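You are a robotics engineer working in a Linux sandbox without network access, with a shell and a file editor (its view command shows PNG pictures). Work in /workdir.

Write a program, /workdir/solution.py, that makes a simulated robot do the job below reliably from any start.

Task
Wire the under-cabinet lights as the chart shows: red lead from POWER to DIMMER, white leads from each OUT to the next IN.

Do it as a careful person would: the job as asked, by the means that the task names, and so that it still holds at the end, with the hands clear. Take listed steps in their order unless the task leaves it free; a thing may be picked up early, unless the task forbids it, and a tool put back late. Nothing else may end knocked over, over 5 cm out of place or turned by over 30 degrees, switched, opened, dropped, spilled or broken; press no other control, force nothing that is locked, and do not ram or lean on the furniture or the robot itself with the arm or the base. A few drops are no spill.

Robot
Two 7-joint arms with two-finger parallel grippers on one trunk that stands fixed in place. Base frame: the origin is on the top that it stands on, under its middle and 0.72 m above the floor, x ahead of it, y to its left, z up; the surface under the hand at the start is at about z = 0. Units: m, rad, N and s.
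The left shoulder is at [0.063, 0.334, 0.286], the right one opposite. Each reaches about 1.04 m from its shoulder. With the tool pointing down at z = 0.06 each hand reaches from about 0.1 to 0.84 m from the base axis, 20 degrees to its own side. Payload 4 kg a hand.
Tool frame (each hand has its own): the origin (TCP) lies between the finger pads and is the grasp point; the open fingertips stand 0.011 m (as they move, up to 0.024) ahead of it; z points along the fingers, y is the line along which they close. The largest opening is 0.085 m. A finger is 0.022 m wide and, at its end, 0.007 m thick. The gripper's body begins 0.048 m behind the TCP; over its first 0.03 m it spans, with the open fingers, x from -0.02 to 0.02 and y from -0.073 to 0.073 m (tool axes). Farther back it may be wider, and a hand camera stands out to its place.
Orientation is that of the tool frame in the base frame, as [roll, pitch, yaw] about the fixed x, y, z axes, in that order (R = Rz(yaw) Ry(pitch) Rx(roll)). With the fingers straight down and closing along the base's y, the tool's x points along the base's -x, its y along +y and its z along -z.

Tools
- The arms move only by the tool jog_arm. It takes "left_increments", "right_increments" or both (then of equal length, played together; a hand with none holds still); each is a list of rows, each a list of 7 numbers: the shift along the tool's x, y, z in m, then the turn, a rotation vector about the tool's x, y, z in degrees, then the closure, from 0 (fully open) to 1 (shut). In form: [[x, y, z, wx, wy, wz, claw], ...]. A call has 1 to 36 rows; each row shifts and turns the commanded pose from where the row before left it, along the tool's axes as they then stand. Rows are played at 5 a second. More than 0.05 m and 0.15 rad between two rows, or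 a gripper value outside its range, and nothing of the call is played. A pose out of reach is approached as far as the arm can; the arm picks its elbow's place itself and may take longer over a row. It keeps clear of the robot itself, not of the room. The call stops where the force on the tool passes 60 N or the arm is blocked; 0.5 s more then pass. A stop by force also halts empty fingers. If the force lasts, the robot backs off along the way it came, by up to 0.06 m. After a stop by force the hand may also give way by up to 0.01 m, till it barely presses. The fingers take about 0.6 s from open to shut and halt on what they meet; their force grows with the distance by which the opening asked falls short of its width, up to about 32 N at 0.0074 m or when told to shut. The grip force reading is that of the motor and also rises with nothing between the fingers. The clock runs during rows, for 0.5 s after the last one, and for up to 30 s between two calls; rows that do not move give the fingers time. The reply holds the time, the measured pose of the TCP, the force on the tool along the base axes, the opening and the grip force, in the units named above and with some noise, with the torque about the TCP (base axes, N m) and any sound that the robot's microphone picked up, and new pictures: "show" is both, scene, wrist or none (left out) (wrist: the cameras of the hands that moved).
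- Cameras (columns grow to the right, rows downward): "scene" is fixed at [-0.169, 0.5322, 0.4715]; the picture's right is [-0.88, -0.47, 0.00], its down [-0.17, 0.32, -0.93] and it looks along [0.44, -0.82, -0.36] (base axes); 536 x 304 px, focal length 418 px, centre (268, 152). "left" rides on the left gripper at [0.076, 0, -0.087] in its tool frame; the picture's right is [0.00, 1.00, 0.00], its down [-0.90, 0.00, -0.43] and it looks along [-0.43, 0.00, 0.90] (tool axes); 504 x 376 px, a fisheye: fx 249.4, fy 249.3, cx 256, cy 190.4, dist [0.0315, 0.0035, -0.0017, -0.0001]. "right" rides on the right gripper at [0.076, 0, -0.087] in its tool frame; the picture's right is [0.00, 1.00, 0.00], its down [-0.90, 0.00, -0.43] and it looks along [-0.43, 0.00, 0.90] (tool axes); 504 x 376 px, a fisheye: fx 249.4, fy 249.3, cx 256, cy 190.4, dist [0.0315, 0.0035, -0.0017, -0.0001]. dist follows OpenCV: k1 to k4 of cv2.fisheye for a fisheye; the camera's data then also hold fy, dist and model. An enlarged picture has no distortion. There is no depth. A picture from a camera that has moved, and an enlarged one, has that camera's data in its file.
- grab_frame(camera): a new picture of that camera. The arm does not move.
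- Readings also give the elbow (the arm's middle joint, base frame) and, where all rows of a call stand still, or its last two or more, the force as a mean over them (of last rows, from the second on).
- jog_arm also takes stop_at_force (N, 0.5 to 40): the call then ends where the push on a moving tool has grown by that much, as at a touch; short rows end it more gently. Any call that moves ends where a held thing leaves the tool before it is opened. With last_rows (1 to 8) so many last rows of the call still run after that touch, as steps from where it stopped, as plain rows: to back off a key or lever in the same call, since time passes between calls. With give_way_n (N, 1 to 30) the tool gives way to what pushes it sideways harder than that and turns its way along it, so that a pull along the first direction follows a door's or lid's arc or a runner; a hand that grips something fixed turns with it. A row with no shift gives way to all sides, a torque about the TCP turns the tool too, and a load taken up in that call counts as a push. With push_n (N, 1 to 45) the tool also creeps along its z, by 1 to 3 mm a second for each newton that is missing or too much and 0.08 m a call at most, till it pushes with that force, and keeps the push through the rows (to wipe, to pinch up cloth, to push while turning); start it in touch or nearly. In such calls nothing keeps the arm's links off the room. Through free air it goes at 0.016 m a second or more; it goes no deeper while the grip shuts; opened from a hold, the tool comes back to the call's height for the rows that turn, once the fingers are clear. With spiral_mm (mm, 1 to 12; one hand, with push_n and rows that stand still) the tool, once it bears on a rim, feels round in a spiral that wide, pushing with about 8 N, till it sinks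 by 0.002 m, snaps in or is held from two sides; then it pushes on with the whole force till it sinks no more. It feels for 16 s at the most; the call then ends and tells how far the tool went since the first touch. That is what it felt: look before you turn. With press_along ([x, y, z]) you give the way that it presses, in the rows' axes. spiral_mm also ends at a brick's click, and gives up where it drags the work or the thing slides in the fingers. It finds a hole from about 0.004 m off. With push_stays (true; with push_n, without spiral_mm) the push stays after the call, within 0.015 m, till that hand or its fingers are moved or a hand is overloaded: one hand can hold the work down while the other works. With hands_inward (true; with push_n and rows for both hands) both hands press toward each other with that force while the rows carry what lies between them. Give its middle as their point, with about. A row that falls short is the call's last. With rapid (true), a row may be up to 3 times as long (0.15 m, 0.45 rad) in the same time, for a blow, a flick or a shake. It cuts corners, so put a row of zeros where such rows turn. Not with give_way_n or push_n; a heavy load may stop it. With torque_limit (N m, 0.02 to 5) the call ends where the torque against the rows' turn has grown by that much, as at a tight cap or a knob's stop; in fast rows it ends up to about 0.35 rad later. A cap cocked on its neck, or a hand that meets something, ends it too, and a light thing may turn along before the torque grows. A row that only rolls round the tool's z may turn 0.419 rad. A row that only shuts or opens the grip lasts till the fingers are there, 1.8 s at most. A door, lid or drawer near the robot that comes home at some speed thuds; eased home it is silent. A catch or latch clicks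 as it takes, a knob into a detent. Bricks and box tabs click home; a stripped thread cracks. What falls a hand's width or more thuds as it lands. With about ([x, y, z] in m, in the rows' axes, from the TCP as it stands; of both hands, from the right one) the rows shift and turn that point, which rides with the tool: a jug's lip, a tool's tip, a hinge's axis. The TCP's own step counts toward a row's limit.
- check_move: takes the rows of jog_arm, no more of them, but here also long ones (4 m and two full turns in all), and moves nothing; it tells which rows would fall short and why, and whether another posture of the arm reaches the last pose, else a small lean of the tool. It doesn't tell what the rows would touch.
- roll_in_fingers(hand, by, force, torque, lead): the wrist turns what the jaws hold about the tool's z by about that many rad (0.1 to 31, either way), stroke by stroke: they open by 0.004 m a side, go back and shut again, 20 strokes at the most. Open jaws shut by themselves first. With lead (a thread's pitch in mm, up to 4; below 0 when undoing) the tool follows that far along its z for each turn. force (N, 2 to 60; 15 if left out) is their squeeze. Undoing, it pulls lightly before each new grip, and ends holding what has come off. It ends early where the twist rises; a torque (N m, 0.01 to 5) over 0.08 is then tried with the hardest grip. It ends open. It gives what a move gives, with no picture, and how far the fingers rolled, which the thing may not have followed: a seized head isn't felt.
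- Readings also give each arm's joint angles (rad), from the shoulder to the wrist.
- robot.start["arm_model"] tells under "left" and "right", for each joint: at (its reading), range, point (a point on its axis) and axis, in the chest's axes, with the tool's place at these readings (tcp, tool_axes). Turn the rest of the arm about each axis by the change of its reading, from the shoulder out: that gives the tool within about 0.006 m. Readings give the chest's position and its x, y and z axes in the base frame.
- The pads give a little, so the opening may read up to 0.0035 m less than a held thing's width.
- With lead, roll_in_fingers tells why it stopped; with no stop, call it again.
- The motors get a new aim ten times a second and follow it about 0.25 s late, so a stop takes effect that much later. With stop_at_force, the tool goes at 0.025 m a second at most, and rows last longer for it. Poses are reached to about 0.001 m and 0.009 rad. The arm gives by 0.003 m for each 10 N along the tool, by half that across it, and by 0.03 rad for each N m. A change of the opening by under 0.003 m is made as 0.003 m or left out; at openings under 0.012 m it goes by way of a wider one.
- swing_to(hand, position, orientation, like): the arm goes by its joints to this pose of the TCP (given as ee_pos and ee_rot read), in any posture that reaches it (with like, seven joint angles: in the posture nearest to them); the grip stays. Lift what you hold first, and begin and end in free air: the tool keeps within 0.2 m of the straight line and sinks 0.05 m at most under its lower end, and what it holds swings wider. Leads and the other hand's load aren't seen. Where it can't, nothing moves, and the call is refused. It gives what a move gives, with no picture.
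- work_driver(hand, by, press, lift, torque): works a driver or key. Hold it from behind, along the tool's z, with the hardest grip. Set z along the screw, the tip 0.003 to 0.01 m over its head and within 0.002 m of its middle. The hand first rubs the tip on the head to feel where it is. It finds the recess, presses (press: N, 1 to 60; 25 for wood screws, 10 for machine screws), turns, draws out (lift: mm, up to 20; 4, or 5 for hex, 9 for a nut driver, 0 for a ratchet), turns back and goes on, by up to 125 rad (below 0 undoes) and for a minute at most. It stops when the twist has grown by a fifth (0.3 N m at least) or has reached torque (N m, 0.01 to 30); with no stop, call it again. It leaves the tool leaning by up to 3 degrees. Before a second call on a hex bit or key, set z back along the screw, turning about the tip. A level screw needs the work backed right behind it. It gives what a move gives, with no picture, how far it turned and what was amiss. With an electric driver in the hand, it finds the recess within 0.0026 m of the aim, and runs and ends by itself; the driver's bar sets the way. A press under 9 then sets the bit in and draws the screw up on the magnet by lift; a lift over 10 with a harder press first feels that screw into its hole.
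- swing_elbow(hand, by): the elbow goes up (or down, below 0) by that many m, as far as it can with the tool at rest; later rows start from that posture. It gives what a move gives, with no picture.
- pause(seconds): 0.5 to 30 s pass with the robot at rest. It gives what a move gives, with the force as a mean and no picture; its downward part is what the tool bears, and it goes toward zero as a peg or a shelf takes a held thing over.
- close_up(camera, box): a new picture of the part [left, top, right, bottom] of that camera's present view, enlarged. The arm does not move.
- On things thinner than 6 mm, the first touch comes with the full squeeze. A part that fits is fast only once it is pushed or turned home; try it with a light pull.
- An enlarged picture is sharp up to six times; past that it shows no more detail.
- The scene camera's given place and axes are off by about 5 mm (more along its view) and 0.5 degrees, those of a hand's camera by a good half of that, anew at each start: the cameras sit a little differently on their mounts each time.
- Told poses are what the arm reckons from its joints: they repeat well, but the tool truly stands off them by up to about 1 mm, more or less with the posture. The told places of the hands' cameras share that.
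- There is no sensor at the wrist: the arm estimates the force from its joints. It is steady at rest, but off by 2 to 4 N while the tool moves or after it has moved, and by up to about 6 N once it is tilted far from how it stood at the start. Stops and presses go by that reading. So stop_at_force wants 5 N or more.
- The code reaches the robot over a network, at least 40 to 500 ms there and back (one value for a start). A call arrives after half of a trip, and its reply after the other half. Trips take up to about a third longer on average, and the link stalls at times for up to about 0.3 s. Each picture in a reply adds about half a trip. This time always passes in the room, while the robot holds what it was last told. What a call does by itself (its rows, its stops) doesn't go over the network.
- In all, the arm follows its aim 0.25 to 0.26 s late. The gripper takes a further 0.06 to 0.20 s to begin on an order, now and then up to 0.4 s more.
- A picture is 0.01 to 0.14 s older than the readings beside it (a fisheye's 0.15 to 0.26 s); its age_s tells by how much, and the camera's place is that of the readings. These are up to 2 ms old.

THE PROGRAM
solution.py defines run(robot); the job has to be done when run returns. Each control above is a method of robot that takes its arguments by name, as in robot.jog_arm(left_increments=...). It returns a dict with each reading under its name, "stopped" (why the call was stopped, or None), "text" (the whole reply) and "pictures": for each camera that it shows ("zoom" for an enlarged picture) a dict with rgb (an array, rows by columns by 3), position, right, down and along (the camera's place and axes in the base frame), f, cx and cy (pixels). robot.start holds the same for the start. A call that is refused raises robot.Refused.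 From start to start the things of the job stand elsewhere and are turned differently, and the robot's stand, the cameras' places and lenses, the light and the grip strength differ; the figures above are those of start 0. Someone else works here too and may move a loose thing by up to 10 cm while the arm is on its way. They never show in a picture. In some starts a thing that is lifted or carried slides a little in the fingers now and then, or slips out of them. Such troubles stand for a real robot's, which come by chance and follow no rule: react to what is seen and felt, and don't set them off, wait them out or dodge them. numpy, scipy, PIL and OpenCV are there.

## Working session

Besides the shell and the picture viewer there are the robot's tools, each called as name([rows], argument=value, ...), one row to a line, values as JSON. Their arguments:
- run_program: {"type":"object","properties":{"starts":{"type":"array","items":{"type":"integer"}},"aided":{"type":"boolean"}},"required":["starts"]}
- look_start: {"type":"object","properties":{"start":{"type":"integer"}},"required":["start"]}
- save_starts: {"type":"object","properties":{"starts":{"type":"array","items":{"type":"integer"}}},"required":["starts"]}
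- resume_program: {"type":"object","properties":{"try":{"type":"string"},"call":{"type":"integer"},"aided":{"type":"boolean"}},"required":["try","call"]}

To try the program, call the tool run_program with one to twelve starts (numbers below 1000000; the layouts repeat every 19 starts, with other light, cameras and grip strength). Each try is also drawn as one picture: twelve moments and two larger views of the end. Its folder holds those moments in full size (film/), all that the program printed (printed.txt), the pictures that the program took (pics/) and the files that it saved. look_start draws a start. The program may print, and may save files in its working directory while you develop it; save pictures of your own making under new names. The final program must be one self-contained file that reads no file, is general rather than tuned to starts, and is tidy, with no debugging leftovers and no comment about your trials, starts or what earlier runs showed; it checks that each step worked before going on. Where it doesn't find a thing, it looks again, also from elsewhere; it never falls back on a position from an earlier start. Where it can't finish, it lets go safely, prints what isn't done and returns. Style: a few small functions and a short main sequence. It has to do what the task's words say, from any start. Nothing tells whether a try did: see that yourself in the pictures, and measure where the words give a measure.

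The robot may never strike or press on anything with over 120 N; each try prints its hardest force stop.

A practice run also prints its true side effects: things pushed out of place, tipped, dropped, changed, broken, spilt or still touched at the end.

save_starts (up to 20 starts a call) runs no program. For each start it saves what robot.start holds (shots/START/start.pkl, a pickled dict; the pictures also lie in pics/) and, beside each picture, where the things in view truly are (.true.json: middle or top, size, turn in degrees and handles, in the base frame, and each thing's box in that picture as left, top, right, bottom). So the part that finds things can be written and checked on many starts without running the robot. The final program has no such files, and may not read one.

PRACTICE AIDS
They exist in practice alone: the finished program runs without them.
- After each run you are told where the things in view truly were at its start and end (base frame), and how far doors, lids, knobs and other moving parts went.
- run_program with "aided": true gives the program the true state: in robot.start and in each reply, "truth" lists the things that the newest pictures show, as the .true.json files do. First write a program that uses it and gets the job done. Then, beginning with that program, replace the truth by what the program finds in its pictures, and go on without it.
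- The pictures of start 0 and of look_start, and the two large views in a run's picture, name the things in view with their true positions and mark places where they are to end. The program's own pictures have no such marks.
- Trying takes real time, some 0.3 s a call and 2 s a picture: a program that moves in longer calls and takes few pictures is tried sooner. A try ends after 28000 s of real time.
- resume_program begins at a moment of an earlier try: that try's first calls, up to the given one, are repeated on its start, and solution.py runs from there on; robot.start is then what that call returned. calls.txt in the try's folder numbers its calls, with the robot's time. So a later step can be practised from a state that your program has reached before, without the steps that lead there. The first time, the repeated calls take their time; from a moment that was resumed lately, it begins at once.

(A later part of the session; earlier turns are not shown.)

```bash
cd /workdir && cat src/g_job.py
```

```text
# ---------------------------------------------------------------- finding things

STRIDE = 0.006
PLACES = [(0.135, 0.18), (0.135, -0.1), (-0.1, 0.18), (0.38, 0.18), (-0.15, -0.15), (0.42, -0.15)]


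def survey(worker):
    """Find the rail, looking round with both hands from above their start."""
    for hand in HANDS:
        tool = worker.tool(hand)
        worker.jog(hand, [shifted(tool, (0, 0, max(0.38 - tool[2, 3], 0)))], 0.03)
    views, starts = [], {hand: worker.joints(hand) for hand in HANDS}
    for k, (nod, turn) in enumerate(((0, 0), (0.4, 0), (0.2, 0.8), (0.2, 1.6), (0, 2.4))):
        for hand in HANDS:
            if k:
                posture = starts[hand] + (0, 0, 0, 0, 0, nod, -np.sign(starts[hand][6]) * turn)
                worker.swing(hand, np.clip(posture, LOWEST, HIGHEST))
            views.append(worker.picture(hand))
        rail = find_rail(views) if k else None
        if rail is not None:
            worker.room = Room(rail, {hand: worker.joints(hand) for hand in HANDS})
            return
    raise Setback("the rail with the lights is not to be seen")


def in_sight(room, view, point):
    """Whether a point is on the open bench, with nothing known between it and the camera."""
    sight = point + np.arange(0, 0.25, 0.008)[:, None] * unit(view.eye - point)
    seated = [rod_distance(sight, *apply(seat(room.rail, socket), [(PLUG_FRONT, 0, 0), (PLUG_TAIL, 0, 0)]), 0.008)
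              for socket in room.plugged]
    on_bench = box_distance(apply(inverse(room.rail), point)[:2], *BENCH) == 0
    return on_bench and np.min([room.distance(sight, room.working), *seated]) > 0.003


def loose_plugs(room, view, colour, middle, reach):
    return [(score, plug) for score, plug in spot_plugs(view, colour, room, middle, reach)
            if score > 0.62 and in_sight(room, view, plug[:3, 3])]


def look_over(worker, colour, place):
    """Look down on a place of the bench: find the chart if it shows, and return the loose plugs of a colour."""
    room = worker.room
    view = worker.look(apply(room.rail, (*place, 0)), 0.46 if place == PLACES[0] else 0.38, facings=(0, np.pi), weight=2.0)
    score, chart = find_chart([view], room.rail)
    if score > 0.7:
        room.chart = chart
    return loose_plugs(room, view, colour, apply(room.rail, (0.135, 0.08, 0)), (0.64, 0.42))


def may_trail(room, socket, plug):
    """Whether a loose plug may belong to the lead that was laid out from a socket: before the rail, and in reach."""
    in_reach = length(apply(plug, (PLUG_TAIL, 0, 0)) - anchor_of(room.rail, socket)) < CABLE + 0.02
    return in_reach and (inverse(room.rail) @ plug)[1, 3] < 0


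def look_for_tail(worker, colour, socket, attempt):
    """(score, pose) of what may be the loose plug of the lead that is in a socket."""
    room = worker.room
    anchor = anchor_of(room.rail, socket)
    out = -0.15 * room.rail[:3, 1] if worker.stray is None else worker.stray - anchor
    middle = (anchor + (0.9, 0.9, 0.5)[attempt % 3] * out) * (1, 1, 0)
    view = worker.look(middle, 0.3, facings=[attempt * np.pi / 2] if attempt else ())
    plugs = [(score, plug, length((plug[:3, 3] - anchor - out)[:2]))
             for score, plug in loose_plugs(room, view, colour, anchor, (0.3, 0.3))]
    return [(score - 2 * off, plug) for score, plug, off in plugs if off < 0.025 or may_trail(room, socket, plug)]


def measure_plug(worker, hand, colour, expected):
    """The exact pose of the plug that should lie under the hand, from two enlarged pictures side by side."""
    wide = worker.picture(hand)
    spots = [plug for _, plug in spot_plugs(wide, colour, worker.room, expected[:3, 3], (0.07, 0.07))
             if length((plug - expected)[:2, 3]) < 0.025 and abs(heading(inverse(expected) @ plug)) < 0.6]
    if not spots:
        raise Setback("the plug is no longer where it was seen")
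    views = [worker.enlarged(hand, spots[0][:3, 3], 0.035, wide.table)]
    worker.step_aside(hand, [wide.tool @ pose((0, y, z)) for z in (0, -0.02) for y in (0.045, -0.045, 0.03, -0.03)])
    worker.call("pause", seconds=0.5)
    views.append(worker.enlarged(hand, spots[0][:3, 3], 0.035, wide.table))
    worker.reach(hand, [wide.tool])
    plug = fit_plug(views, colour, spots[0])
    if plug is None:
        raise Setback("what lies there is not a plug")
    return plug


def is_seated(view, colour, home):
    """Whether the view shows a plug that is home, rather than one that stands out of its socket or none."""
    inside, outside = (max(fit_outline([view], colour, PLUG_PARTS, home @ pose((-gap, 0, 0), (roll, 0, 0)),
                                       (0.001, 0.001, 0.0003, 0.2, 0.01, 0.03), (0.003, 0.002, 0.001), 0.0012)[2]
                           for roll in (0, 0.4, 0.8, -0.4)) for gap in (0, 0.007))
    return inside > max(0.38, outside - 0.12)


def check_seats(worker, colour, sockets):
    """See that the plugs are still home in these sockets; a doubtful one gets a second look from another side."""
    room, facings = worker.room, ()
    for _ in range(2):
        homes = {socket: seat(room.rail, socket) for socket in sockets}
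        wide = worker.look(np.mean([home[:3, 3] for home in homes.values()], axis=0), 0.22, facings=facings)
        sockets = [socket for socket, home in homes.items()
                   if not is_seated(worker.enlarged(room.working, home[:3, 3], 0.035, wide.table), colour, home)]
        if not sockets:
            return
        facings = [heading(wide.camera) - heading(room.rail) + turn for turn in (1.6, -1.6)]
    room.plugged.difference_update(sockets)
    worker.stray = apply(homes[sockets[0]], (-0.08, 0, 0))
    raise Setback("a plug has come out again")


def cable_image(room, view, colour):
    """An image that is 0 on thin lines of a colour, about 0.5 on modules, plugs and patches of it, and 1 elsewhere."""
    level = np.log(cv2.GaussianBlur(view.edges[colour], None, 0.9) + 25)
    line = np.tanh(cv2.morphologyEx(level, cv2.MORPH_TOPHAT, cv2.getStructuringElement(cv2.MORPH_ELLIPSE, (11, 11))) / 0.25)
    solids = [apply(seat(room.rail, socket), PLUG_PARTS[0][0] * 1.3) for socket in room.plugged]
    solids += [apply(room.rail, corners(*box)) for box in MODULES if colour == "white"]
    for solid in solids:
        hull = cv2.convexHull(np.round(view.project(solid)).astype(np.int32))
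        cv2.polylines(cv2.fillConvexPoly(line, hull, 0), [hull], True, 0, 5)
    return (1 - np.sqrt(view.tint[colour]) * (0.5 + 0.5 * line)).astype(np.float32)


def cable_misfit(room, views, colour):
    """A measure for points in space: 0 where all views show a cable, 0.5 where none can tell, 1 where none shows one."""
    images = [cable_image(room, view, colour) for view in views]

    def misfit(points):
        return np.mean([np.where(view.shows(points) & ~behind_robot(view.eye, points),
                                 view.sample(image, points[None])[0], 0.5) for view, image in zip(views, images)], axis=0)

    return misfit


def overlap(points, lines):
    """From 0 to 1, how far each point runs into its line."""
    return np.clip(2 - length(lines - points[..., None, :]).min(-1, initial=1) / 0.003, 0, 1)


def feel_along(room, misfit, socket):
    """A beam search in space along the cable of the plug in a socket; yields lines and their costs at each stride."""
    rng = np.random.default_rng(0)
    lines, ahead, costs = anchor_of(room.rail, socket)[None, None], -room.rail[None, :3, 1], np.zeros(1)
    for _ in range(round(CABLE / STRIDE)):
        parent = np.repeat(np.arange(len(lines)), 20000 // len(lines))
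        turned = unit(ahead[parent] + rng.normal(size=(len(parent), 3)) * rng.uniform(0.1, 0.5, (len(parent), 1)))
        points = lines[parent, -1] + STRIDE * turned
        inside = ((room.fixture_distance(points) <= 0) | (room.robot_distance(points, room.working) < -0.03)
                  | (points[:, 2] < 0.001))
        bend = length(turned - ahead[parent]) ** 2
        total = costs[parent] + misfit(points) + 0.3 * bend * (1 + bend) + 2 * inside + overlap(points, lines[parent, :-1])
        order = np.argsort(total)
        cells = np.round(points[order] / 0.003) @ (1, 2e3, 4e6)
        best = order[np.sort(np.unique(cells, return_index=True)[1])[:700]]
        lines, ahead, costs = np.hstack([lines[parent[best]], points[best, None]]), turned[best], total[best]
        yield lines, costs


def follow_cable(room, misfit, sockets):
    """Points along the cable of a lead that is in one socket, or in two, where the searches from both have to meet."""
    beams = [list(feel_along(room, misfit, socket)) for socket in sockets]
    if len(beams) == 1:
        return beams[0][-1][0][0]
    joined = []
    for (out, out_costs), (back, back_costs) in zip(beams[0], beams[1][::-1]):
        apart = cdist(out[:, -1], back[:, -2]) + cdist(out[:, -2], back[:, -1])
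        total = out_costs[:, None] + back_costs + 200 * apart
        i, j = np.unravel_index(total.argmin(), total.shape)
        twice = overlap(out[i, :-2], back[j, :-2]).sum()
        joined.append((total[i, j] + twice, np.vstack([out[i, :-1], back[j, -2::-1]])))
    return min(joined, key=lambda line: line[0])[1]


def trace_lead(worker, colour, sockets):
    """Look from four places at a lead that is in one or two sockets; returns points along it, and the doubt of each."""
    room = worker.room
    out, distance = (0.05, 0.24) if len(sockets) > 1 else (0.09, 0.33)
    middle = apply(room.rail, (np.mean([SOCKETS[socket] for socket in sockets]), -out, SOCKET_HEIGHT))
    views = [worker.look(middle, distance, facings=(np.pi, np.pi / 2, -np.pi / 2))]
    for slant in ((0.42, 0.35, 1), (0, 0.75, 1), (-0.42, 0.35, 1)):
        turn = np.cross(unit(views[0].eye - middle), unit(room.rail[:3, :3] @ slant))
        worker.step_aside(room.working, [pose(middle, share * turn) @ pose(-middle) @ views[0].tool
                                         for share in (1, 0.75, 0.5, 0.25, 0)])
        views.append(worker.picture(room.working))
    misfit = cable_misfit(room, views, colour)
    line = follow_cable(room, misfit, sockets)
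    return line, ndimage.uniform_filter1d(misfit(line), 5)


# ---------------------------------------------------------------- handling a plug


def best_plan(worker, planner, plugs):
    """The cheapest plan for one of the (score, pose) pairs; what has failed before counts against a plan."""
    rated = [(6 * (1 - score) + 0.7 * worker.tries_near(plug[:3, 3]), plug) for score, plug in plugs]
    plans = planner(rated) if rated else []
    plans.sort(key=lambda plan: plan.cost + 0.5 * worker.missed.count((plan.hand, plan.grip, plan.socket)))
    for plan in plans[:10]:
        if plan.tether is None or worker.find_route(plan.hand, plan.pick[-1], plan.put, HOLD, plan.tether):
            return plan
    raise Setback("no plug is to be seen that a hand can take to its socket")


def line_up(worker, planner, plugs, colour):
    """Bring a hand over a plug, and plan anew until the plug lies as the plan has it."""
    for _ in range(3):
        plan = best_plan(worker, planner, plugs)
        worker.calibrate(plan.hand)
        worker.move(plan.hand, plan.pick[:1])
        if worker.opening[plan.hand] != OPEN:
            worker.fingers(plan.hand, OPEN)
        worker.tried.append(plan.plug[:3, 3])
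        planned, plan.plug = plan.plug, measure_plug(worker, plan.hand, colour, plan.plug)
        change = unpose(inverse(planned) @ plan.plug)
        room_to_grip = worker.spare(plan.hand, pick_way(plan.plug, GRIP_POSES[plan.grip]), 0.008).min()
        if length(change[:3]) < 0.015 and length(change[3:]) < 0.3 and room_to_grip > 0:
            return plan
        plugs = [(1, plan.plug)]
    raise Setback("the plug does not lie so that it can be taken")


def take(worker, plan):
    """Grip the plan's plug and lift it clear of the bench; returns the tool's pose in the plug's frame."""
    hand = plan.hand
    _, near, around, lifted = pick_way(plan.plug, GRIP_POSES[plan.grip])
    worker.reach(hand, [near, around @ pose((0, 0, -0.016))])
    if not worker.creep(hand, around):
        raise Setback("the fingers do not get round the plug")
    worker.fingers(hand, 0)
    grip = inverse(plan.plug) @ worker.tool(hand)
    grip[1, 3] = 0
    check_hold(worker, hand)
    worker.jog(hand, [lifted])
    return grip


def check_hold(worker, hand):
    if not 0.0105 < worker.width(hand) < 0.015:
        raise Setback(f"the fingers are {worker.width(hand)} m apart, so they hold no plug")


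def carry_lead(worker, plan):
    """Lift a whole lead by its plug, carry it hanging, and lay it out before the socket."""
    hand, room, grip = plan.hand, worker.room, GRIP_POSES[plan.grip]

    def hanging(tools):
        plugs = tools @ inverse(grip)
        lead = (plugs @ (-0.07, 0, 0, 1))[:, None, :3] - np.linspace((0, 0, 0.05), (0, 0, 0.24), 5)
        return np.minimum(plugs[:, 2, 3] - CARRY_HEIGHT + 0.04, room.distance(lead, hand).min(1) - 0.015)

    level, tilts = flat_pose(0, 0, 0, heading(plan.plug)), np.linspace(-0.6, 0.6, 5)
    tops = np.array([pose(apply(plan.plug, (-back, 0, 0)) * (1, 1, 0) + (0, 0, CARRY_HEIGHT), (x, y, 0)) @ level @ grip
                     for back in (0.03, 0.1) for x in tilts for y in tilts])
    worker.move(hand, [posture for _, posture in worker.ranked(hand, tops, 30 * np.maximum(-hanging(tops), 0))])
    check_hold(worker, hand)
    worker.move(hand, plan.lay[:1], hanging)
    check_hold(worker, hand)
    worker.stray = (worker.tool(hand) @ inverse(grip))[:3, 3] - 0.04 * room.rail[:3, 1]
    for posture in (*plan.lay[1:], plan.put):
        worker.swing(hand, posture)


ON_RIM = 0.0075  # a plug that sticks farther than this from home has missed the hole


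def press(worker, hand, grip, home):
    """Push the held plug on step by step until it has snapped in or sticks; returns how far it is from home.

    The arm gives under the push, so each step also turns back what the plug has tilted, and the last ones ease off.
    """
    def nudge(change, count):
        return worker.rows(hand, [unpose(inverse(grip) @ pose(*np.split(change / count, 2)) @ grip)] * count)

    start, asked, moved = worker.tool(hand) @ inverse(grip), np.zeros(6), np.zeros(6)
    for k in range(16):
        snapped = "snap" in worker.heard
        count = 1 if snapped else 2 if k else 6
        change = np.r_[0.0015 * count, 0, 0, -moved[3:]]
        stopped = nudge(change, count)
        plug = worker.tool(hand) @ inverse(grip)
        asked, moved, short = asked + change, unpose(inverse(start) @ plug), -(inverse(home) @ plug)[0, 3]
        if stopped:
            return short
        if snapped or short < -0.003 or -home[:3, 0] @ worker.force(hand) > (13 if short > ON_RIM else 38):
            break
    nudge(np.r_[moved[0], np.zeros(5)] - asked, 4)
    return short


def come_before(worker, hand, grip, above, before):
    """Lower the held plug before its socket; returns the grip, corrected if the pin came down on the module."""
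    for _ in range(3):
        worker.reach(hand, [above @ grip])
        if worker.creep(hand, before @ grip):
            worker.jog(hand, [before @ grip])
            return grip
        grip = pose((-0.0015, 0, 0)) @ grip
    raise Setback("something is in the way before the socket")


def plug_in(worker, plan, grip):
    """Bring the held plug to its socket and press it home; where the pin meets the rim, feel for the hole."""
    hand = plan.hand
    _, above, before, home = socket_ways(worker.room.rail, plan.socket)[plan.approach]
    check_hold(worker, hand)
    grip = come_before(worker, hand, grip, above, before)
    worker.heard = ""
    if press(worker, hand, grip, home) > ON_RIM:
        worker.rows(hand, np.zeros((3, 6)), push_n=9, spiral_mm=5, press_along=grip[0, :3].tolist())
        felt = home.copy()
        felt[:3, 3] = apply(worker.tool(hand) @ inverse(grip), (PLUG_FRONT + PIN, 0, 0))
        worker.jog(hand, [felt @ pose((-PLUG_FRONT - PIN, 0, 0)) @ grip])
        press(worker, hand, grip, home)
    if "snap" not in worker.heard:
        worker.jog(hand, [before @ grip], 0.003)
        raise Setback("the plug did not snap in")
    worker.room.plugged.add(plan.socket)


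def let_go(worker, hand):
    """Open the fingers a little and draw them back."""
    worker.fingers(hand, AJAR)
    worker.jog(hand, [worker.tool(hand) @ pose((0, 0, -0.07))])


def give_back(worker, plan):
    """Bring a plug that is still held back to the bench: before the socket if its lead lies there, else to its place."""
    hand, grip = plan.hand, GRIP_POSES[plan.grip]
    hover, _, before, _ = socket_ways(worker.room.rail, plan.socket)[plan.approach] @ grip
    at_socket = length(worker.tool(hand)[:3, 3] - before[:3, 3]) < 0.08
    if worker.holds(hand) and at_socket and plan.tether is None:
        worker.creep(hand, before)
    elif worker.holds(hand):
        if at_socket:
            worker.jog(hand, [shifted(worker.tool(hand), (0, 0, 0.03)), hover])
        if worker.tool(hand)[2, 3] > 0.06:
            worker.move(hand, plan.pick[-1:], plan.tether)
        worker.creep(hand, shifted(plan.plug, (0, 0, 0.003)) @ grip)
    worker.stray = (worker.tool(hand) @ inverse(grip))[:3, 3]


# ---------------------------------------------------------------- handling a cable


def drag(worker, line, costs, targets):
    """Pinch the cable at the cheapest of its points that a hand can get at, and bring that point to its target."""
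    along = unit(np.gradient(line, axis=0))
    costs = costs + np.abs(along[:, 2]) + [worker.tries_near(point) for point in line]
    plans = [(k, hand, *drag_plan(worker.room, hand, line[k], along[k], targets[k]))
             for k in np.flatnonzero(np.isfinite(costs))[::2] for hand in HANDS]
    k, hand, cost, posture, way = min(plans, key=lambda plan: plan[2] + costs[plan[0]])
    if np.isinf(cost):
        raise Setback("no hand can get at the cable")
    worker.tried.append(line[k])
    worker.move(hand, [posture])
    worker.fingers(hand, AJAR)
    worker.reach(hand, [way[1] @ pose((0, 0, -0.03))])
    worker.creep(hand, way[1])
    worker.fingers(hand, 0)
    if not worker.holds(hand):
        let_go(worker, hand)
        raise Setback("the fingers missed the cable")
    worker.jog(hand, way[2:], 0.01, stop_at_force=8)
    worker.fingers(hand, AJAR)
    eased = shifted(worker.tool(hand), 0.008 * unit((way[1] - way[-1])[:3, 3] * (1, 1, 0)))
    worker.jog(hand, [eased, eased @ pose((0, 0, -0.05))], 0.01, stop_at_force=8)


def lay_anew(worker, colour, socket):
    """Draw the lead that is in a socket out over the bench, so that its loose plug lies in the open."""
    room = worker.room
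    line, doubt = trace_lead(worker, colour, [socket])
    plugs = np.array([laid_plug(room, socket, angle) for angle in LAYS])
    blocked = room.robot_distance(np.linspace(line[-4], plugs[:, :3, 3], 12)[3:], room.working).min(0) < 0.02
    plug = plugs[np.argmin(lay_costs(room, socket, room.plugged) + 5 * blocked + worker.rng.random(len(LAYS)))]
    rest = STRIDE * np.arange(len(line))[::-1]
    targets = apply(plug, rest[:, None] * (-1, 0, 0) + (-0.01, 0, 0.003))
    drag(worker, line, np.where((rest > 0.015) & (rest < 0.15), 20 * rest + 3 * doubt, np.inf), targets)
    worker.stray = plug[:3, 3]


def fold_over_rail(worker, line, doubt):
    """Fold a wired lead's loop back over the rail, taking it by the leg that is nearer to the robot."""
    room = worker.room
    if room.robot_distance(line, room.working).argmin() > len(line) / 2:
        line, doubt = line[::-1], doubt[::-1]
    along = STRIDE * np.arange(len(line))
    leg, tails = np.minimum(along, along[::-1]), np.where((along < along[::-1])[:, None], line[0], line[-1])
    over = (line[0] + line[-1]) / 2 + 0.077 * room.rail[:3, 1]
    slope = np.arcsin(0.028 / np.maximum(leg - 0.024, 0.05))[:, None]
    targets = tails + (leg[:, None] - 0.024) * (np.cos(slope) * unit(over - tails) + np.sin(slope) * (0, 0, 1))
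    costs = 30 * np.maximum(along - CABLE / 2, 0) - 25 * leg + 3 * doubt
    drag(worker, line, np.where(leg > 0.04, costs, np.inf), targets)


# ---------------------------------------------------------------- the job

ATTEMPTS = (8, 8, 3)  # for a lead's first plug, for its second, and for finishing it


def carry_out(worker, plan):
    """Take the plan's plug, carry it to its socket and plug it in; the hand is free afterwards in any case."""
    try:
        grip = take(worker, plan)
        if plan.tether is None:
            carry_lead(worker, plan)
        else:
            worker.move(plan.hand, [plan.put], plan.tether)
        plug_in(worker, plan, grip)
    except Setback:
        worker.missed.append((plan.hand, plan.grip, plan.socket))
        give_back(worker, plan)
        raise
    finally:
        let_go(worker, plan.hand)


def plug_first(worker, colour, sockets, attempt):
    """Find a loose lead and put one of its plugs into one of two sockets."""
    room = worker.room
    places = PLACES if worker.stray is None else [tuple(apply(inverse(room.rail), worker.stray)[:2])] + PLACES
    plugs = look_over(worker, colour, places[max(attempt - 1, 0) % len(places)])
    half_done = [a for _, *pair in WIRING for a, b in (pair, pair[::-1]) if a in room.plugged and b not in room.plugged]
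    plugs = [(score, plug) for score, plug in plugs if not any(may_trail(room, socket, plug) for socket in half_done)]
    if worker.stray is not None:
        plugs = [(score + 0.3 * (length((plug[:3, 3] - worker.stray)[:2]) < CABLE), plug) for score, plug in plugs]
    carry_out(worker, line_up(worker, lambda rated: first_plans(room, rated, sockets), plugs, colour))


def plug_second(worker, colour, sockets, attempt):
    """Find the loose end of the lead that is in one of two sockets and put it into the other."""
    room = worker.room
    second, first = sorted(sockets, key=room.plugged.__contains__)
    if attempt and attempt % 2 == 0:
        check_seats(worker, colour, [first])
        lay_anew(worker, colour, first)
    plugs = look_for_tail(worker, colour, first, attempt)
    carry_out(worker, line_up(worker, lambda rated: second_plans(room, rated, first, second), plugs, colour))


def finish_lead(worker, colour, sockets):
    """Make sure that both plugs of a wired lead are home and that its loop lies clear of the robot."""
    room = worker.room
    loop = apply(room.rail, (np.mean([SOCKETS[socket] for socket in sockets]), -0.075, 0.02))
    for folds in range(3):
        check_seats(worker, colour, sockets)
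        if room.robot_distance(loop, room.working) > 0.1:
            return
        line, doubt = trace_lead(worker, colour, sockets)
        if room.robot_distance(line, room.working).min() > 0.0105:
            return
        if folds < 2:
            fold_over_rail(worker, line, doubt)
    raise Setback("the lead still lies against the robot")


def wire(worker, colour, sockets):
    """Put one lead between two sockets, taking up after each setback where things stand; returns whether it is done."""
    worker.stray, attempts = None, [0, 0, 0]
    while np.less(attempts, ATTEMPTS).all():
        stage = len(worker.room.plugged.intersection(sockets))
        if stage == 2 and goes_through(finish_lead, worker, colour, sockets):
            return True
        if stage == 2 or not goes_through((plug_first, plug_second)[stage], worker, colour, sockets, attempts[stage]):
            attempts[stage] += 1
            if attempts[stage] % 2 == 0:
                goes_through(worker.park)
    return False


def goes_through(step, *arguments):
    try:
        step(*arguments)
    except Setback as setback:
        print("setback:", setback)
        return False
    return True


def prepare(worker):
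    """Find the rail and the chart, and work out how each socket can be reached."""
    if worker.room is None:
        survey(worker)
    room = worker.room
    for hand in HANDS:
        room.working = hand
        worker.park()
    look_over(worker, "red", PLACES[0])
    worker.calibrate(room.working)
    room.puts = {(hand, socket): rate_puts(room, hand, socket) for hand in HANDS for socket in SOCKETS}
    room.lays = {a: rate_lays(room, a, b) for _, *pair in WIRING for a, b in (pair, pair[::-1])}


def run(robot):
    worker, done = Worker(robot), []
    if any(goes_through(prepare, worker) for _ in range(3)):
        room = worker.room
        leads = [lead for lead in wiring_order(room) if np.isfinite(lead_cost(room, lead[1:], set()))]
        for _ in ("work", "inspection"):
            done = [lead for lead in leads if wire(worker, lead[0], lead[1:])]
        any(goes_through(worker.park) for _ in range(3))
    for lead in WIRING:
        if lead not in done:
            print("not done: the {} lead from {} to {}".format(*lead))
```

```bash
cd /workdir && cat dev/build.sh dev/ed.py dev/traced.py dev/trace.py dev/rep.sh dev/lg.sh dev/mkx.py dev/sl.py dev/t35.py dev/t36.py; ls; ls runs 2>/dev/null | tail -30
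```

```text
#!/bin/bash
# build.sh [final]
cd /workdir
cat src/*.py > solution.py
if [ "$1" != final ]; then cat dev/traced.py dev/trace.py >> solution.py; [ -n "$1" ] && cat "$1" >> solution.py; fi
python -c "compile(open('/workdir/solution.py').read(),'s','exec')" && wc -l solution.py
def sub(f,*pairs):
    p='/workdir/src/'+f;s=open(p).read()
    for a,b in zip(pairs[::2],pairs[1::2]):
        assert s.count(a)==1,(f,s.count(a),a)
        s=s.replace(a,b)
    open(p,'w').write(s)
def between(f,a,b,new):
    p='/workdir/src/'+f;s=open(p).read()
    assert s.count(a)==1,(f,s.count(a),a)
    i=s.index(a);j=s.index(b,i) if b else len(s)
    open(p,'w').write(s[:i]+new+s[j:])

TRACED = "survey look_over look_for_tail measure_plug best_plan take carry_lead plug_in let_go wiring_order give_back fold_over_rail finish_lead drag trace_lead lay_anew check_seats wire".split()


# ================================================================ development tracing (not part of the final program)
import pickle as _pickle, time as _time, traceback as _traceback
np.set_printoptions(precision=4, suppress=True, linewidth=200)
_log = open("log.txt", "w", buffering=1)
_count = [0]


def _say(*a):
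    print(*a, file=_log)


def _short(r):
    return " | ".join(l for l in r["text"].split("\n") if not l.startswith(("left", "right", "chest", "t:")))[:330]


_call = Worker.call


def _traced(self, name, **kw):
    try:
        r = _call(self, name, **kw)
    except Setback as e:
        _count[0] += 1
        _say(_count[0], "REFUSED", name, kw, e)
        raise
    _count[0] += 1
    h = kw.get("hand") or kw.get("camera") or ("left" if "left_increments" in kw else "right" if "right_increments" in kw else None)
    st = self.state
    if name in ("grab_frame", "close_up"):
        p = r["pictures"]["zoom" if name == "close_up" else h]
        room = self.room
        _pickle.dump(dict(p=p, hand=h, st={k: v for k, v in st.items() if k not in ("pictures", "text")}, mount=self.mount[h],
                          rail=room and room.rail, chart=room and room.chart, plugged=room and set(room.plugged), step=list(_stack)),
                     open(f"v{_count[0]:03d}.pkl", "wb"))
        _say(_count[0], name, h)
    elif name == "swing_to":
        _say(_count[0], f"t{st['t']:.0f} swing", h[0], st[h + "_ee_pos"], np.round(kw["like"], 2).tolist(), "dq", round(float(np.abs(self.joints(h) - kw["like"]).max()), 2), st[h + "_wrist_force"], st[h + "_width"], _short(r))
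    elif _quiet[0]:
        pass
    elif name == "jog_arm":
        _say(_count[0], f"t{st['t']:.0f} jog", h[0], len(kw[h + "_increments"]), {k: v for k, v in kw.items() if "incr" not in k and k != "press_along"}, st[h + "_ee_pos"], np.round(self.joints(h), 2).tolist(), st[h + "_wrist_force"], st[h + "_width"], _short(r))
    elif name != "pause":
        _say(_count[0], name, _short(r))
    return r


Worker.call = _traced
_stack = []


def _describe(x):
    if isinstance(x, Plan):
        g = x.grip
        return f"[{x.cost:.1f} {x.hand} {x.socket} side{GRIPS[g][0]} lean{np.degrees(GRIPS[g][1]):.0f} roll{np.degrees(APPROACHES[x.approach][0]):.0f} gap{APPROACHES[x.approach][1]} plug{_describe(x.plug)}]"
    if isinstance(x, np.ndarray) and x.shape == (4, 4):
        if _worker and _worker[0].room and abs(x[2, 2] - 1) < 0.3:
            y = inverse(_worker[0].room.rail) @ x
            return f"(u{y[0, 3]:.4f} v{y[1, 3]:.4f} z{y[2, 3]:.4f} h{np.degrees(heading(y)):.0f} p{-np.degrees(np.arcsin(y[2, 0])):.0f})"
        return str(unpose(x))
    if isinstance(x, (list, tuple)):
        return "[" + " ".join(_describe(y) for y in x[:8]) + "]"
    if isinstance(x, float):
        return f"{x:.2f}"
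    return str(x) if isinstance(x, (str, int, bool)) or x is None else "."


_worker = []


def _wrap(name):
    f = globals()[name]

    def g(*a, **k):
        if a and isinstance(a[0], Worker):
            _worker[:] = [a[0]]
        _stack.append(name)
        _say(">>", name, *[_describe(x) for x in a if isinstance(x, (Plan, str, int))])
        t = _time.process_time()
        try:
            out = f(*a, **k)
        except Setback as e:
            _say("!!", name, e)
            raise
        finally:
            _stack.pop()
        _say("<<", name, _describe(out), f"cpu {_time.process_time() - t:.1f}")
        return out
    globals()[name] = g


for _name in TRACED:
    if _name in globals():
        _wrap(_name)
_adjust = adjust


def adjust(rail, sightings):
    place, mounts = _adjust(rail, sightings)
    _say("   adjust", place[:3, 3], round(np.degrees(heading(place)), 2), [(1000 * unpose(m)).round(1).tolist() for m in mounts.values()],
         "resid", [(1000 * unpose(inverse(place) @ t @ mounts[h] @ inverse(t) @ s)).round(1).tolist() for h, t, s, _ in sightings[-3:]])
    return place, mounts


_fit = fit_outline


def fit_outline(view, image, parts, guess, *a, **k):
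    out = _fit(view, image, parts, guess, *a, **k)
    _say("   fit", "modules" if parts is MODULE_PARTS else "plug", round(float(out[2]), 2), (1000 * unpose(inverse(guess) @ out[0])).round(1).tolist(), "z", round(1000 * out[0][2, 3], 1), "pitch", round(-57.3 * out[0][2, 0], 1))
    return out


_is_seated = is_seated


def is_seated(*a):
    out = _is_seated(*a)
    _say("   seat", int(out))
    return out


_follow = follow_cable


def follow_cable(room, misfit, sockets):
    line = _follow(room, misfit, sockets)
    colour = "red" if set(sockets) & {"POWER OUT", "DIMMER IN"} else "white"
    _pickle.dump((line, colour, sockets), open(f"line{_count[0]:03d}.pkl", "wb"))
    g = room.robot_distance(line, room.working)
    _say("   line", _count[0], sockets, "gap", round(1000 * g.min(), 1), "at", g.argmin(), "misfit", round(float(misfit(line).mean()), 2), (1000 * apply(inverse(room.rail), line[3::5])).round().astype(int).tolist())
    return line


_press = press


def press(worker, hand, grip, home):
    curve, rows = [], worker.rows

    def spy(*a, **k):
        out = rows(*a, **k)
        d = 1000 * unpose(inverse(home) @ worker.tool(hand) @ inverse(grip))
        curve.append((d, home[:3, :3].T @ worker.state[hand + "_wrist_force"], "snap" in worker.heard))
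        return out
    _say("   press from", (1000 * unpose(inverse(home) @ worker.tool(hand) @ inverse(grip))).round(1))
    worker.rows = spy
    _quiet[0] = True
    try:
        return _press(worker, hand, grip, home)
    finally:
        _quiet[0] = False
        del worker.rows
        _say("   press", _count[0], " ".join(f"{d[0]:.1f}:{-f[0]:.0f}{'*' * s}" for d, f, s in curve), "pitch", [int(d[4]) for d, _, _ in curve], "end", curve[-1][0].round(1), curve[-1][1].round(1))


_quiet = [False]
_run = run


def run(robot):
    try:
        _run(robot)
    except Exception:
        print(_traceback.format_exc()[-900:])
    w = _worker[0]
    print("END t", w.state["t"], "calls", _count[0], "plugged", w.room and len(w.room.plugged))
#!/bin/bash
# rep.sh RUN : short report
for d in /workdir/runs/$1*; do echo "== $(basename $d) $(tail -1 $d/printed.txt)"
grep -h "^!!\|REFUSED\|stopped" $d/log.txt | cut -c1-${2:-170} | uniq
grep -h "   press [0-9]" $d/log.txt | python -c "
import sys,re
o=[]
for l in sys.stdin:
    p=re.findall(r'(-?\d+\.\d):(-?\d+)(\*?)',l);e=re.search(r'end \[(.*?)\]',l).group(1).split()
    o.append(f\"{max(int(x[1]) for x in p[:-2] or p)}N{'' if p[-1][2] else ' NOSNAP'}({e[0]},{e[1]},{e[2]})\")
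print('  ',*o)"
echo "   seats $(grep -h '^   seat' $d/log.txt | awk '{printf "%s",$2}') gaps $(grep -ho 'gap [-0-9.]* at' $d/log.txt | awk '{printf "%s ",$2}')"
done
#!/bin/bash
# lg.sh RUN_startN : log without swings
grep -v "swing\|grab\|close_up\|fit \|trace_lead\|let_go\|>> best\|>> measure" /workdir/runs/$1/log.txt | sed 's/\[[-0-9., ]\{30,\}\] \[/[/' | cut -c1-${2:-230}
# mkx.py RUN CALL 'code' : experiment file that revives a worker (w) at that moment
import sys,glob,pickle,numpy as np
run,call,code=sys.argv[1],int(sys.argv[2]),sys.argv[3]
fs=[f for f in sorted(glob.glob(f'/workdir/runs/{run}/v*.pkl'))]
d=pickle.load(open(([f for f in fs if int(f[-7:-4])>=call]+fs[-1:])[0],'rb'))
mounts={h:np.eye(4).tolist() for h in('left','right')}
for f in fs:
    e=pickle.load(open(f,'rb'));mounts[e['hand']]=e['mount'].tolist()
s=open('/workdir/dev/revive.py').read()+f'''
def run(robot):
    h=min(HANDS,key=lambda k:robot.start[k+"_ee_pos"][2])
    w=revive(robot,np.array({d['rail'].tolist()}),h,chart=np.array({d['chart'].tolist()}))
    w.opening={{k:w.width(k) if w.width(k)>0.016 else 0 for k in HANDS}}
    w.mount={{k:np.array(m) for k,m in {mounts}.items()}};w.room.plugged={d['plugged'] or 'set()'};w.missed=[];room=w.room
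    w.sightings=[(k,) for k in HANDS]
    try:
        {code}
    except Exception:
        print(_traceback.format_exc()[-400:])
    w.park()
'''
open('/workdir/dev/x.py','w').write(s)
# sl.py RUN... : traced cables drawn on their pictures (env RE=1 traces anew, env V=views to show)
exec(open('/workdir/dev/ld.py').read())
ims=[];S=int(os.environ.get('S',330));V=[int(c) for c in os.environ.get('V','0123')]
for run in sys.argv[1:]:
  for f in sorted(glob.glob(f'/workdir/runs/{run.split(":")[0]}/line{(run+":*").split(":")[1]}.pkl')):
    line,col,so=pickle.load(open(f,'rb'));n=int(f[-7:-4])
    vs=[loadv(g) for g in [g for g in sorted(glob.glob(os.path.dirname(f)+'/v*.pkl')) if int(g[-7:-4])<=n][-4:]]
    room=Room(vs[0].d['rail'],{h:PARKED for h in HANDS});room.chart=vs[0].d['chart'];room.working=vs[0].hand
    if os.environ.get('RE'): line=follow_cable(room,cable_misfit(vs,col),so)
    if os.environ.get('LEN'):
        o=[]
        for CABLE in (0.18,0.192,0.204,0.216,0.228,0.24):
            l=follow_cable(room,cable_misfit(vs,col),so);o.append((round(float(np.mean([v.sample(cable_misfit(v,col),l[None]) for v in vs])),3),round(1000*float(length(np.diff(l,axis=0)).sum())),round(1000*float(room.robot_distance(l,'left').min()),1)))
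        print(o);CABLE=0.228
    g=room.robot_distance(line,'left').min()
    for k in V:
        v=vs[k];K=S/(230 if len(so)>1 else 330);im=cv2.resize(v.rgb.astype(np.uint8),None,fx=K,fy=K,interpolation=cv2.INTER_CUBIC)
        for u in (v.project(line)+0.5)*K-0.5: cv2.circle(im,tuple(np.round(u).astype(int).tolist()),1,(0,160,0) if col=='white' else (0,255,255),-1)
        c=(v.project(apply(room.rail,(np.mean([SOCKETS[x] for x in so]),-0.045,0.02)))*K).astype(int);im=np.pad(im,((S,S),(S,S),(0,0)))
        im=np.ascontiguousarray(im[c[1]+S//2:c[1]+S//2+S,c[0]+S//2:c[0]+S//2+S])
        cv2.putText(im,f"{f.split('/')[-2].replace('start','')}:{n} gap {g*1e3:.1f}",(3,14),0,0.5,(255,255,0),2);ims.append(im)
sheet(ims,min(len(ims),int(os.environ.get('C',6))))
exec(open('/workdir/dev/ld.py').read())
line,col,so=pickle.load(open('/workdir/runs/035_start59/line220.pkl','rb'))
v=loadv('/workdir/runs/035_start59/v220.pkl')
room=Room(v.d['rail'],{h:PARKED for h in HANDS});room.chart=v.d['chart'];room.working='right'
along = STRIDE * np.arange(len(line))
leg, tails = np.minimum(along, along[::-1]), np.where((along < along[::-1])[:, None], line[0], line[-1])
over = (line[0] + line[-1]) / 2 + 0.077 * room.rail[:3, 1]
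slope = np.arcsin(0.04 / np.maximum(leg - 0.016, 0.055))[:, None]
targets = tails + (leg[:, None] - 0.016) * (np.cos(slope) * unit(over - tails) + np.sin(slope) * (0, 0, 1))
t=unit(np.gradient(line,axis=0))
for k in range(9,32,3):
    print(k,(1000*apply(inverse(room.rail),[line[k],targets[k]])).round().tolist(),[[round(float(drag_plan(room,h,line[k],t[k],g)[0]),1) for g in (targets[k],targets[k]+(0,0,0.012),line[k]+(0,0,0.001))] for h in HANDS])
print(apply(inverse(room.rail),(0.0643,-0.3326,0)))
for k in (7,18,21,24,27):
  o=[]
  for dep,wd in ((0.014,AJAR),(0.004,AJAR),(0.004,0.014)):
    tools = flat_pose(*line[k], np.arctan2(t[k][1], t[k][0])) @ PINCH_POSES
    tools[:, :3, 3] += (dep - finger_tip(0)) * tools[:, :3, 2]
    for h in HANDS:
        c=room.clearance(h,backward(h,tools),wd,0.033);i=np.unravel_index(c.argmax(),c.shape);o.append(f"{h[0]}{c.max()*1e3:.1f}{PINCHES[i[0]].round(2).tolist()}")
  print(k,*o)
# retrace all saved traces; results in /tmp/re.pkl
exec(open('/workdir/dev/ld.py').read())
from multiprocessing import Pool
import time
def load(f):
    line,col,so=pickle.load(open(f,'rb'));n=int(f[-7:-4])
    vs=[loadv(g) for g in [g for g in sorted(glob.glob(os.path.dirname(f)+'/v*.pkl')) if int(g[-7:-4])<=n][-4:]]
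    room=Room(vs[0].d['rail'],{h:PARKED for h in HANDS});room.chart=vs[0].d['chart'];room.working=vs[0].hand;room.plugged=vs[0].d['plugged']
    return line,col,so,vs,room
def one(f):
    line,col,so,vs,room=load(f);t=time.time()
    m=cable_misfit(room,vs,col);new=follow_cable(room,m,so)
    return f,new,cdist(new,line).min(1).max(),room.robot_distance(line,'left').min(),room.robot_distance(new,'left').min(),m(new).mean(),length(np.diff(new,axis=0)).max(),time.time()-t,col
def show(items,S=250,V=(0,2)):
    ims=[]
    for f,new in items:
        line,col,so,vs,room=load(f)
        for k in V:
            v=vs[k];K=S/(230 if len(so)>1 else 330);im=cv2.resize(v.rgb.astype(np.uint8),None,fx=K,fy=K,interpolation=cv2.INTER_CUBIC)
            for u in (v.project(new)+0.5)*K-0.5: cv2.circle(im,tuple(np.round(u).astype(int).tolist()),1,(0,130,0) if col=='white' else (0,255,255),-1)
            c=(v.project(apply(room.rail,(np.mean([SOCKETS[x] for x in so]),-0.035,0.03)))*K).astype(int);im=np.pad(im,((S,S),(S,S),(0,0)))
            im=np.ascontiguousarray(im[c[1]+S//2:c[1]+S//2+S,c[0]+S//2:c[0]+S//2+S])
            cv2.putText(im,f"{f.split('start')[1].replace('/line',':')[:-4]} {room.robot_distance(new,'left').min()*1e3:.1f}",(3,14),0,0.5,(255,255,0),2);ims.append(im)
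    sheet(ims,6)
if __name__=='__main__':
    cv2.setNumThreads(1)
    fs=[f for p in sys.argv[1:] for f in sorted(glob.glob(f'/workdir/runs/{p}*/line*.pkl')) if len(pickle.load(open(f,'rb'))[2])==2]
    R=Pool(2).map(one,fs);pickle.dump(R,open('/tmp/re.pkl','wb'))
    print(len(R),'cpu',np.mean([r[7] for r in R]).round(1),'misfit',np.percentile([r[5] for r in R],[5,25,50,75,95,100]).round(2))
    D=[r for r in R if r[2]>0.012]
    for r in D: print(r[0][18:],r[8],f"diff {r[2]*1e3:.0f} gap {r[3]*1e3:.1f}->{r[4]*1e3:.1f} misfit {r[5]:.2f} step {r[6]*1e3:.0f}")
    show([r[:2] for r in sorted(D,key=lambda r:-abs(r[3]-r[4]))[:12]])
dev
pics
runs
shots
solution.py
src
start0
026_start18
027_start15
028_start14
029_start14
030_start0
030_start18
030_start2
030_start4
031_start0
032_start0
033_start20
033_start21
033_start30
033_start37
034_start19
034_start23
034_start25
034_start32
034_start35
034_start40
034_start56
035_start22
035_start26
035_start28
035_start59
035_start75
035_start78
035_start94
036_start78
037_start78
```

```bash
cd /workdir && dev/build.sh && timeout 500 python dev/t35.py | head -9; cat dev/ld.py dev/revive.py; nproc
```

```text
1692 solution.py
9 [[200.0, -40.0, 35.0], [174.0, -14.0, 53.0]] [[inf, inf, inf], [inf, inf, inf]]
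12 [[217.0, -37.0, 38.0], [180.0, -3.0, 65.0]] [[inf, inf, inf], [inf, inf, inf]]
15 [[235.0, -36.0, 40.0], [191.0, 18.0, 65.0]] [[inf, inf, inf], [inf, inf, inf]]
18 [[253.0, -37.0, 42.0], [201.0, 36.0, 65.0]] [[inf, inf, inf], [2.4, 2.4, 2.4]]
21 [[270.0, -41.0, 42.0], [208.0, 30.0, 65.0]] [[2.1, 2.1, 2.7], [1.5, 1.5, 1.5]]
24 [[281.0, -53.0, 36.0], [217.0, 11.0, 65.0]] [[3.1, 3.1, inf], [1.5, 1.5, 1.2]]
27 [[283.0, -66.0, 28.0], [227.0, -7.0, 62.0]] [[inf, inf, inf], [2.4, 2.4, 1.6]]
30 [[269.0, -73.0, 27.0], [233.0, -18.0, 49.0]] [[inf, inf, inf], [inf, inf, inf]]
[ 0.2145 -0.0938 -0.0001]
import glob,pickle,sys,os
src=''.join(open(f).read() for f in sorted(glob.glob('/workdir/src/*.py')))
exec(compile(src,'src','exec'))
np.set_printoptions(precision=4,suppress=True,linewidth=170)
def toolof(st,h):
    T=np.eye(4);T[:3,:3]=Rotation.from_euler('xyz',st[h+'_ee_rot']).as_matrix();T[:3,3]=st[h+'_ee_pos'];return T
def mk(p,st,h,corr=np.eye(4),table=None):
    v=View(p,toolof(st,h),st[h+'_width'],corr,table);v.hand=h
    return v
def survey_views(s):
    d=glob.glob(f'/workdir/runs/00[67]_start{s}')[0];out=[]
    for f in sorted(glob.glob(d+'/p0*.pkl')):
        p,st,_=pickle.load(open(f,'rb'));out.append(mk(p,st,f.split('_')[-1][:-4]))
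    return out
def draw(v,P,col=(0,255,0),im=None,k=1):
    if im is None: im=cv2.resize(v.rgb.astype(np.uint8),None,fx=k,fy=k,interpolation=cv2.INTER_CUBIC)
    for u in v.project(np.asarray(P)):
        u=(u+0.5)*k-0.5
        if 0<=u[0]<im.shape[1]-1 and 0<=u[1]<im.shape[0]-1: im[int(round(u[1])),int(round(u[0]))]=col
    return im
def sheet(ims,cols,f='/workdir/dev/s.png'):
    ims=[np.dstack([i]*3) if i.ndim==2 else i for i in ims]
    H=max(i.shape[0] for i in ims);W=max(i.shape[1] for i in ims)
    o=np.zeros(((len(ims)+cols-1)//cols*H,cols*W,3),np.uint8)
    for k,i in enumerate(ims): o[k//cols*H:k//cols*H+i.shape[0],k%cols*W:k%cols*W+i.shape[1]]=i
    cv2.imwrite(f,o[:,:,::-1])
def truth0(s):
    import json;T={}
    for c in ['scene','left','right']:
        for t in json.load(open(f'/workdir/shots/{s}/pics/000_{c}.true.json'))['things']: T[(t['name'],tuple(t['centre']))]=t
    return list(T.values())
def loadv(f,table=None):
    d=pickle.load(open(f,'rb'));v=mk(d['p'],d['st'],d['hand'],d['mount'],table);v.d=d;v.name=os.path.basename(f)[:-4];return v
def views_of(run):
    out=[];tab={}
    for f in sorted(glob.glob(f'/workdir/runs/{run}*/v*.pkl'),key=lambda f:int(os.path.basename(f)[1:-4])):
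        d=pickle.load(open(f,'rb'));z=d['p'].get('model')!='fisheye'
        try: v=loadv(f,tab.get(d['hand']) if z else None)
        except Exception: v=loadv(f,np.zeros(3))
        tab[d['hand']]=v.table;out.append(v)
    return out
def label(v,im=None):
    im=v.rgb.astype(np.uint8).copy() if im is None else im
    cv2.putText(im,v.name+' '+(v.d['step'][-1] if v.d['step'] else ''),(5,18),0,0.6,(255,255,0),2);return im
def revive(robot, rail, h, opening=0.022, chart=None):
    w = Worker.__new__(Worker); w.robot=robot; w.state=robot.start; w.opening={k:0.085 for k in HANDS}; w.opening[h]=opening
    w.heard=""; w.mount={k:np.eye(4) for k in HANDS}; w.rng=np.random.default_rng(0); w.sightings=[]; w.stray=None; w.tried=[]
    w.room=Room(rail,{k:w.joints(k) for k in HANDS}); w.room.working=h; w.room.chart=chart
    w.lens={k:View(robot.grab_frame(camera=k)["pictures"][k], w.tool(k), w.width(k), np.eye(4)) for k in HANDS}
    _worker[:]=[w]
    return w
2
```

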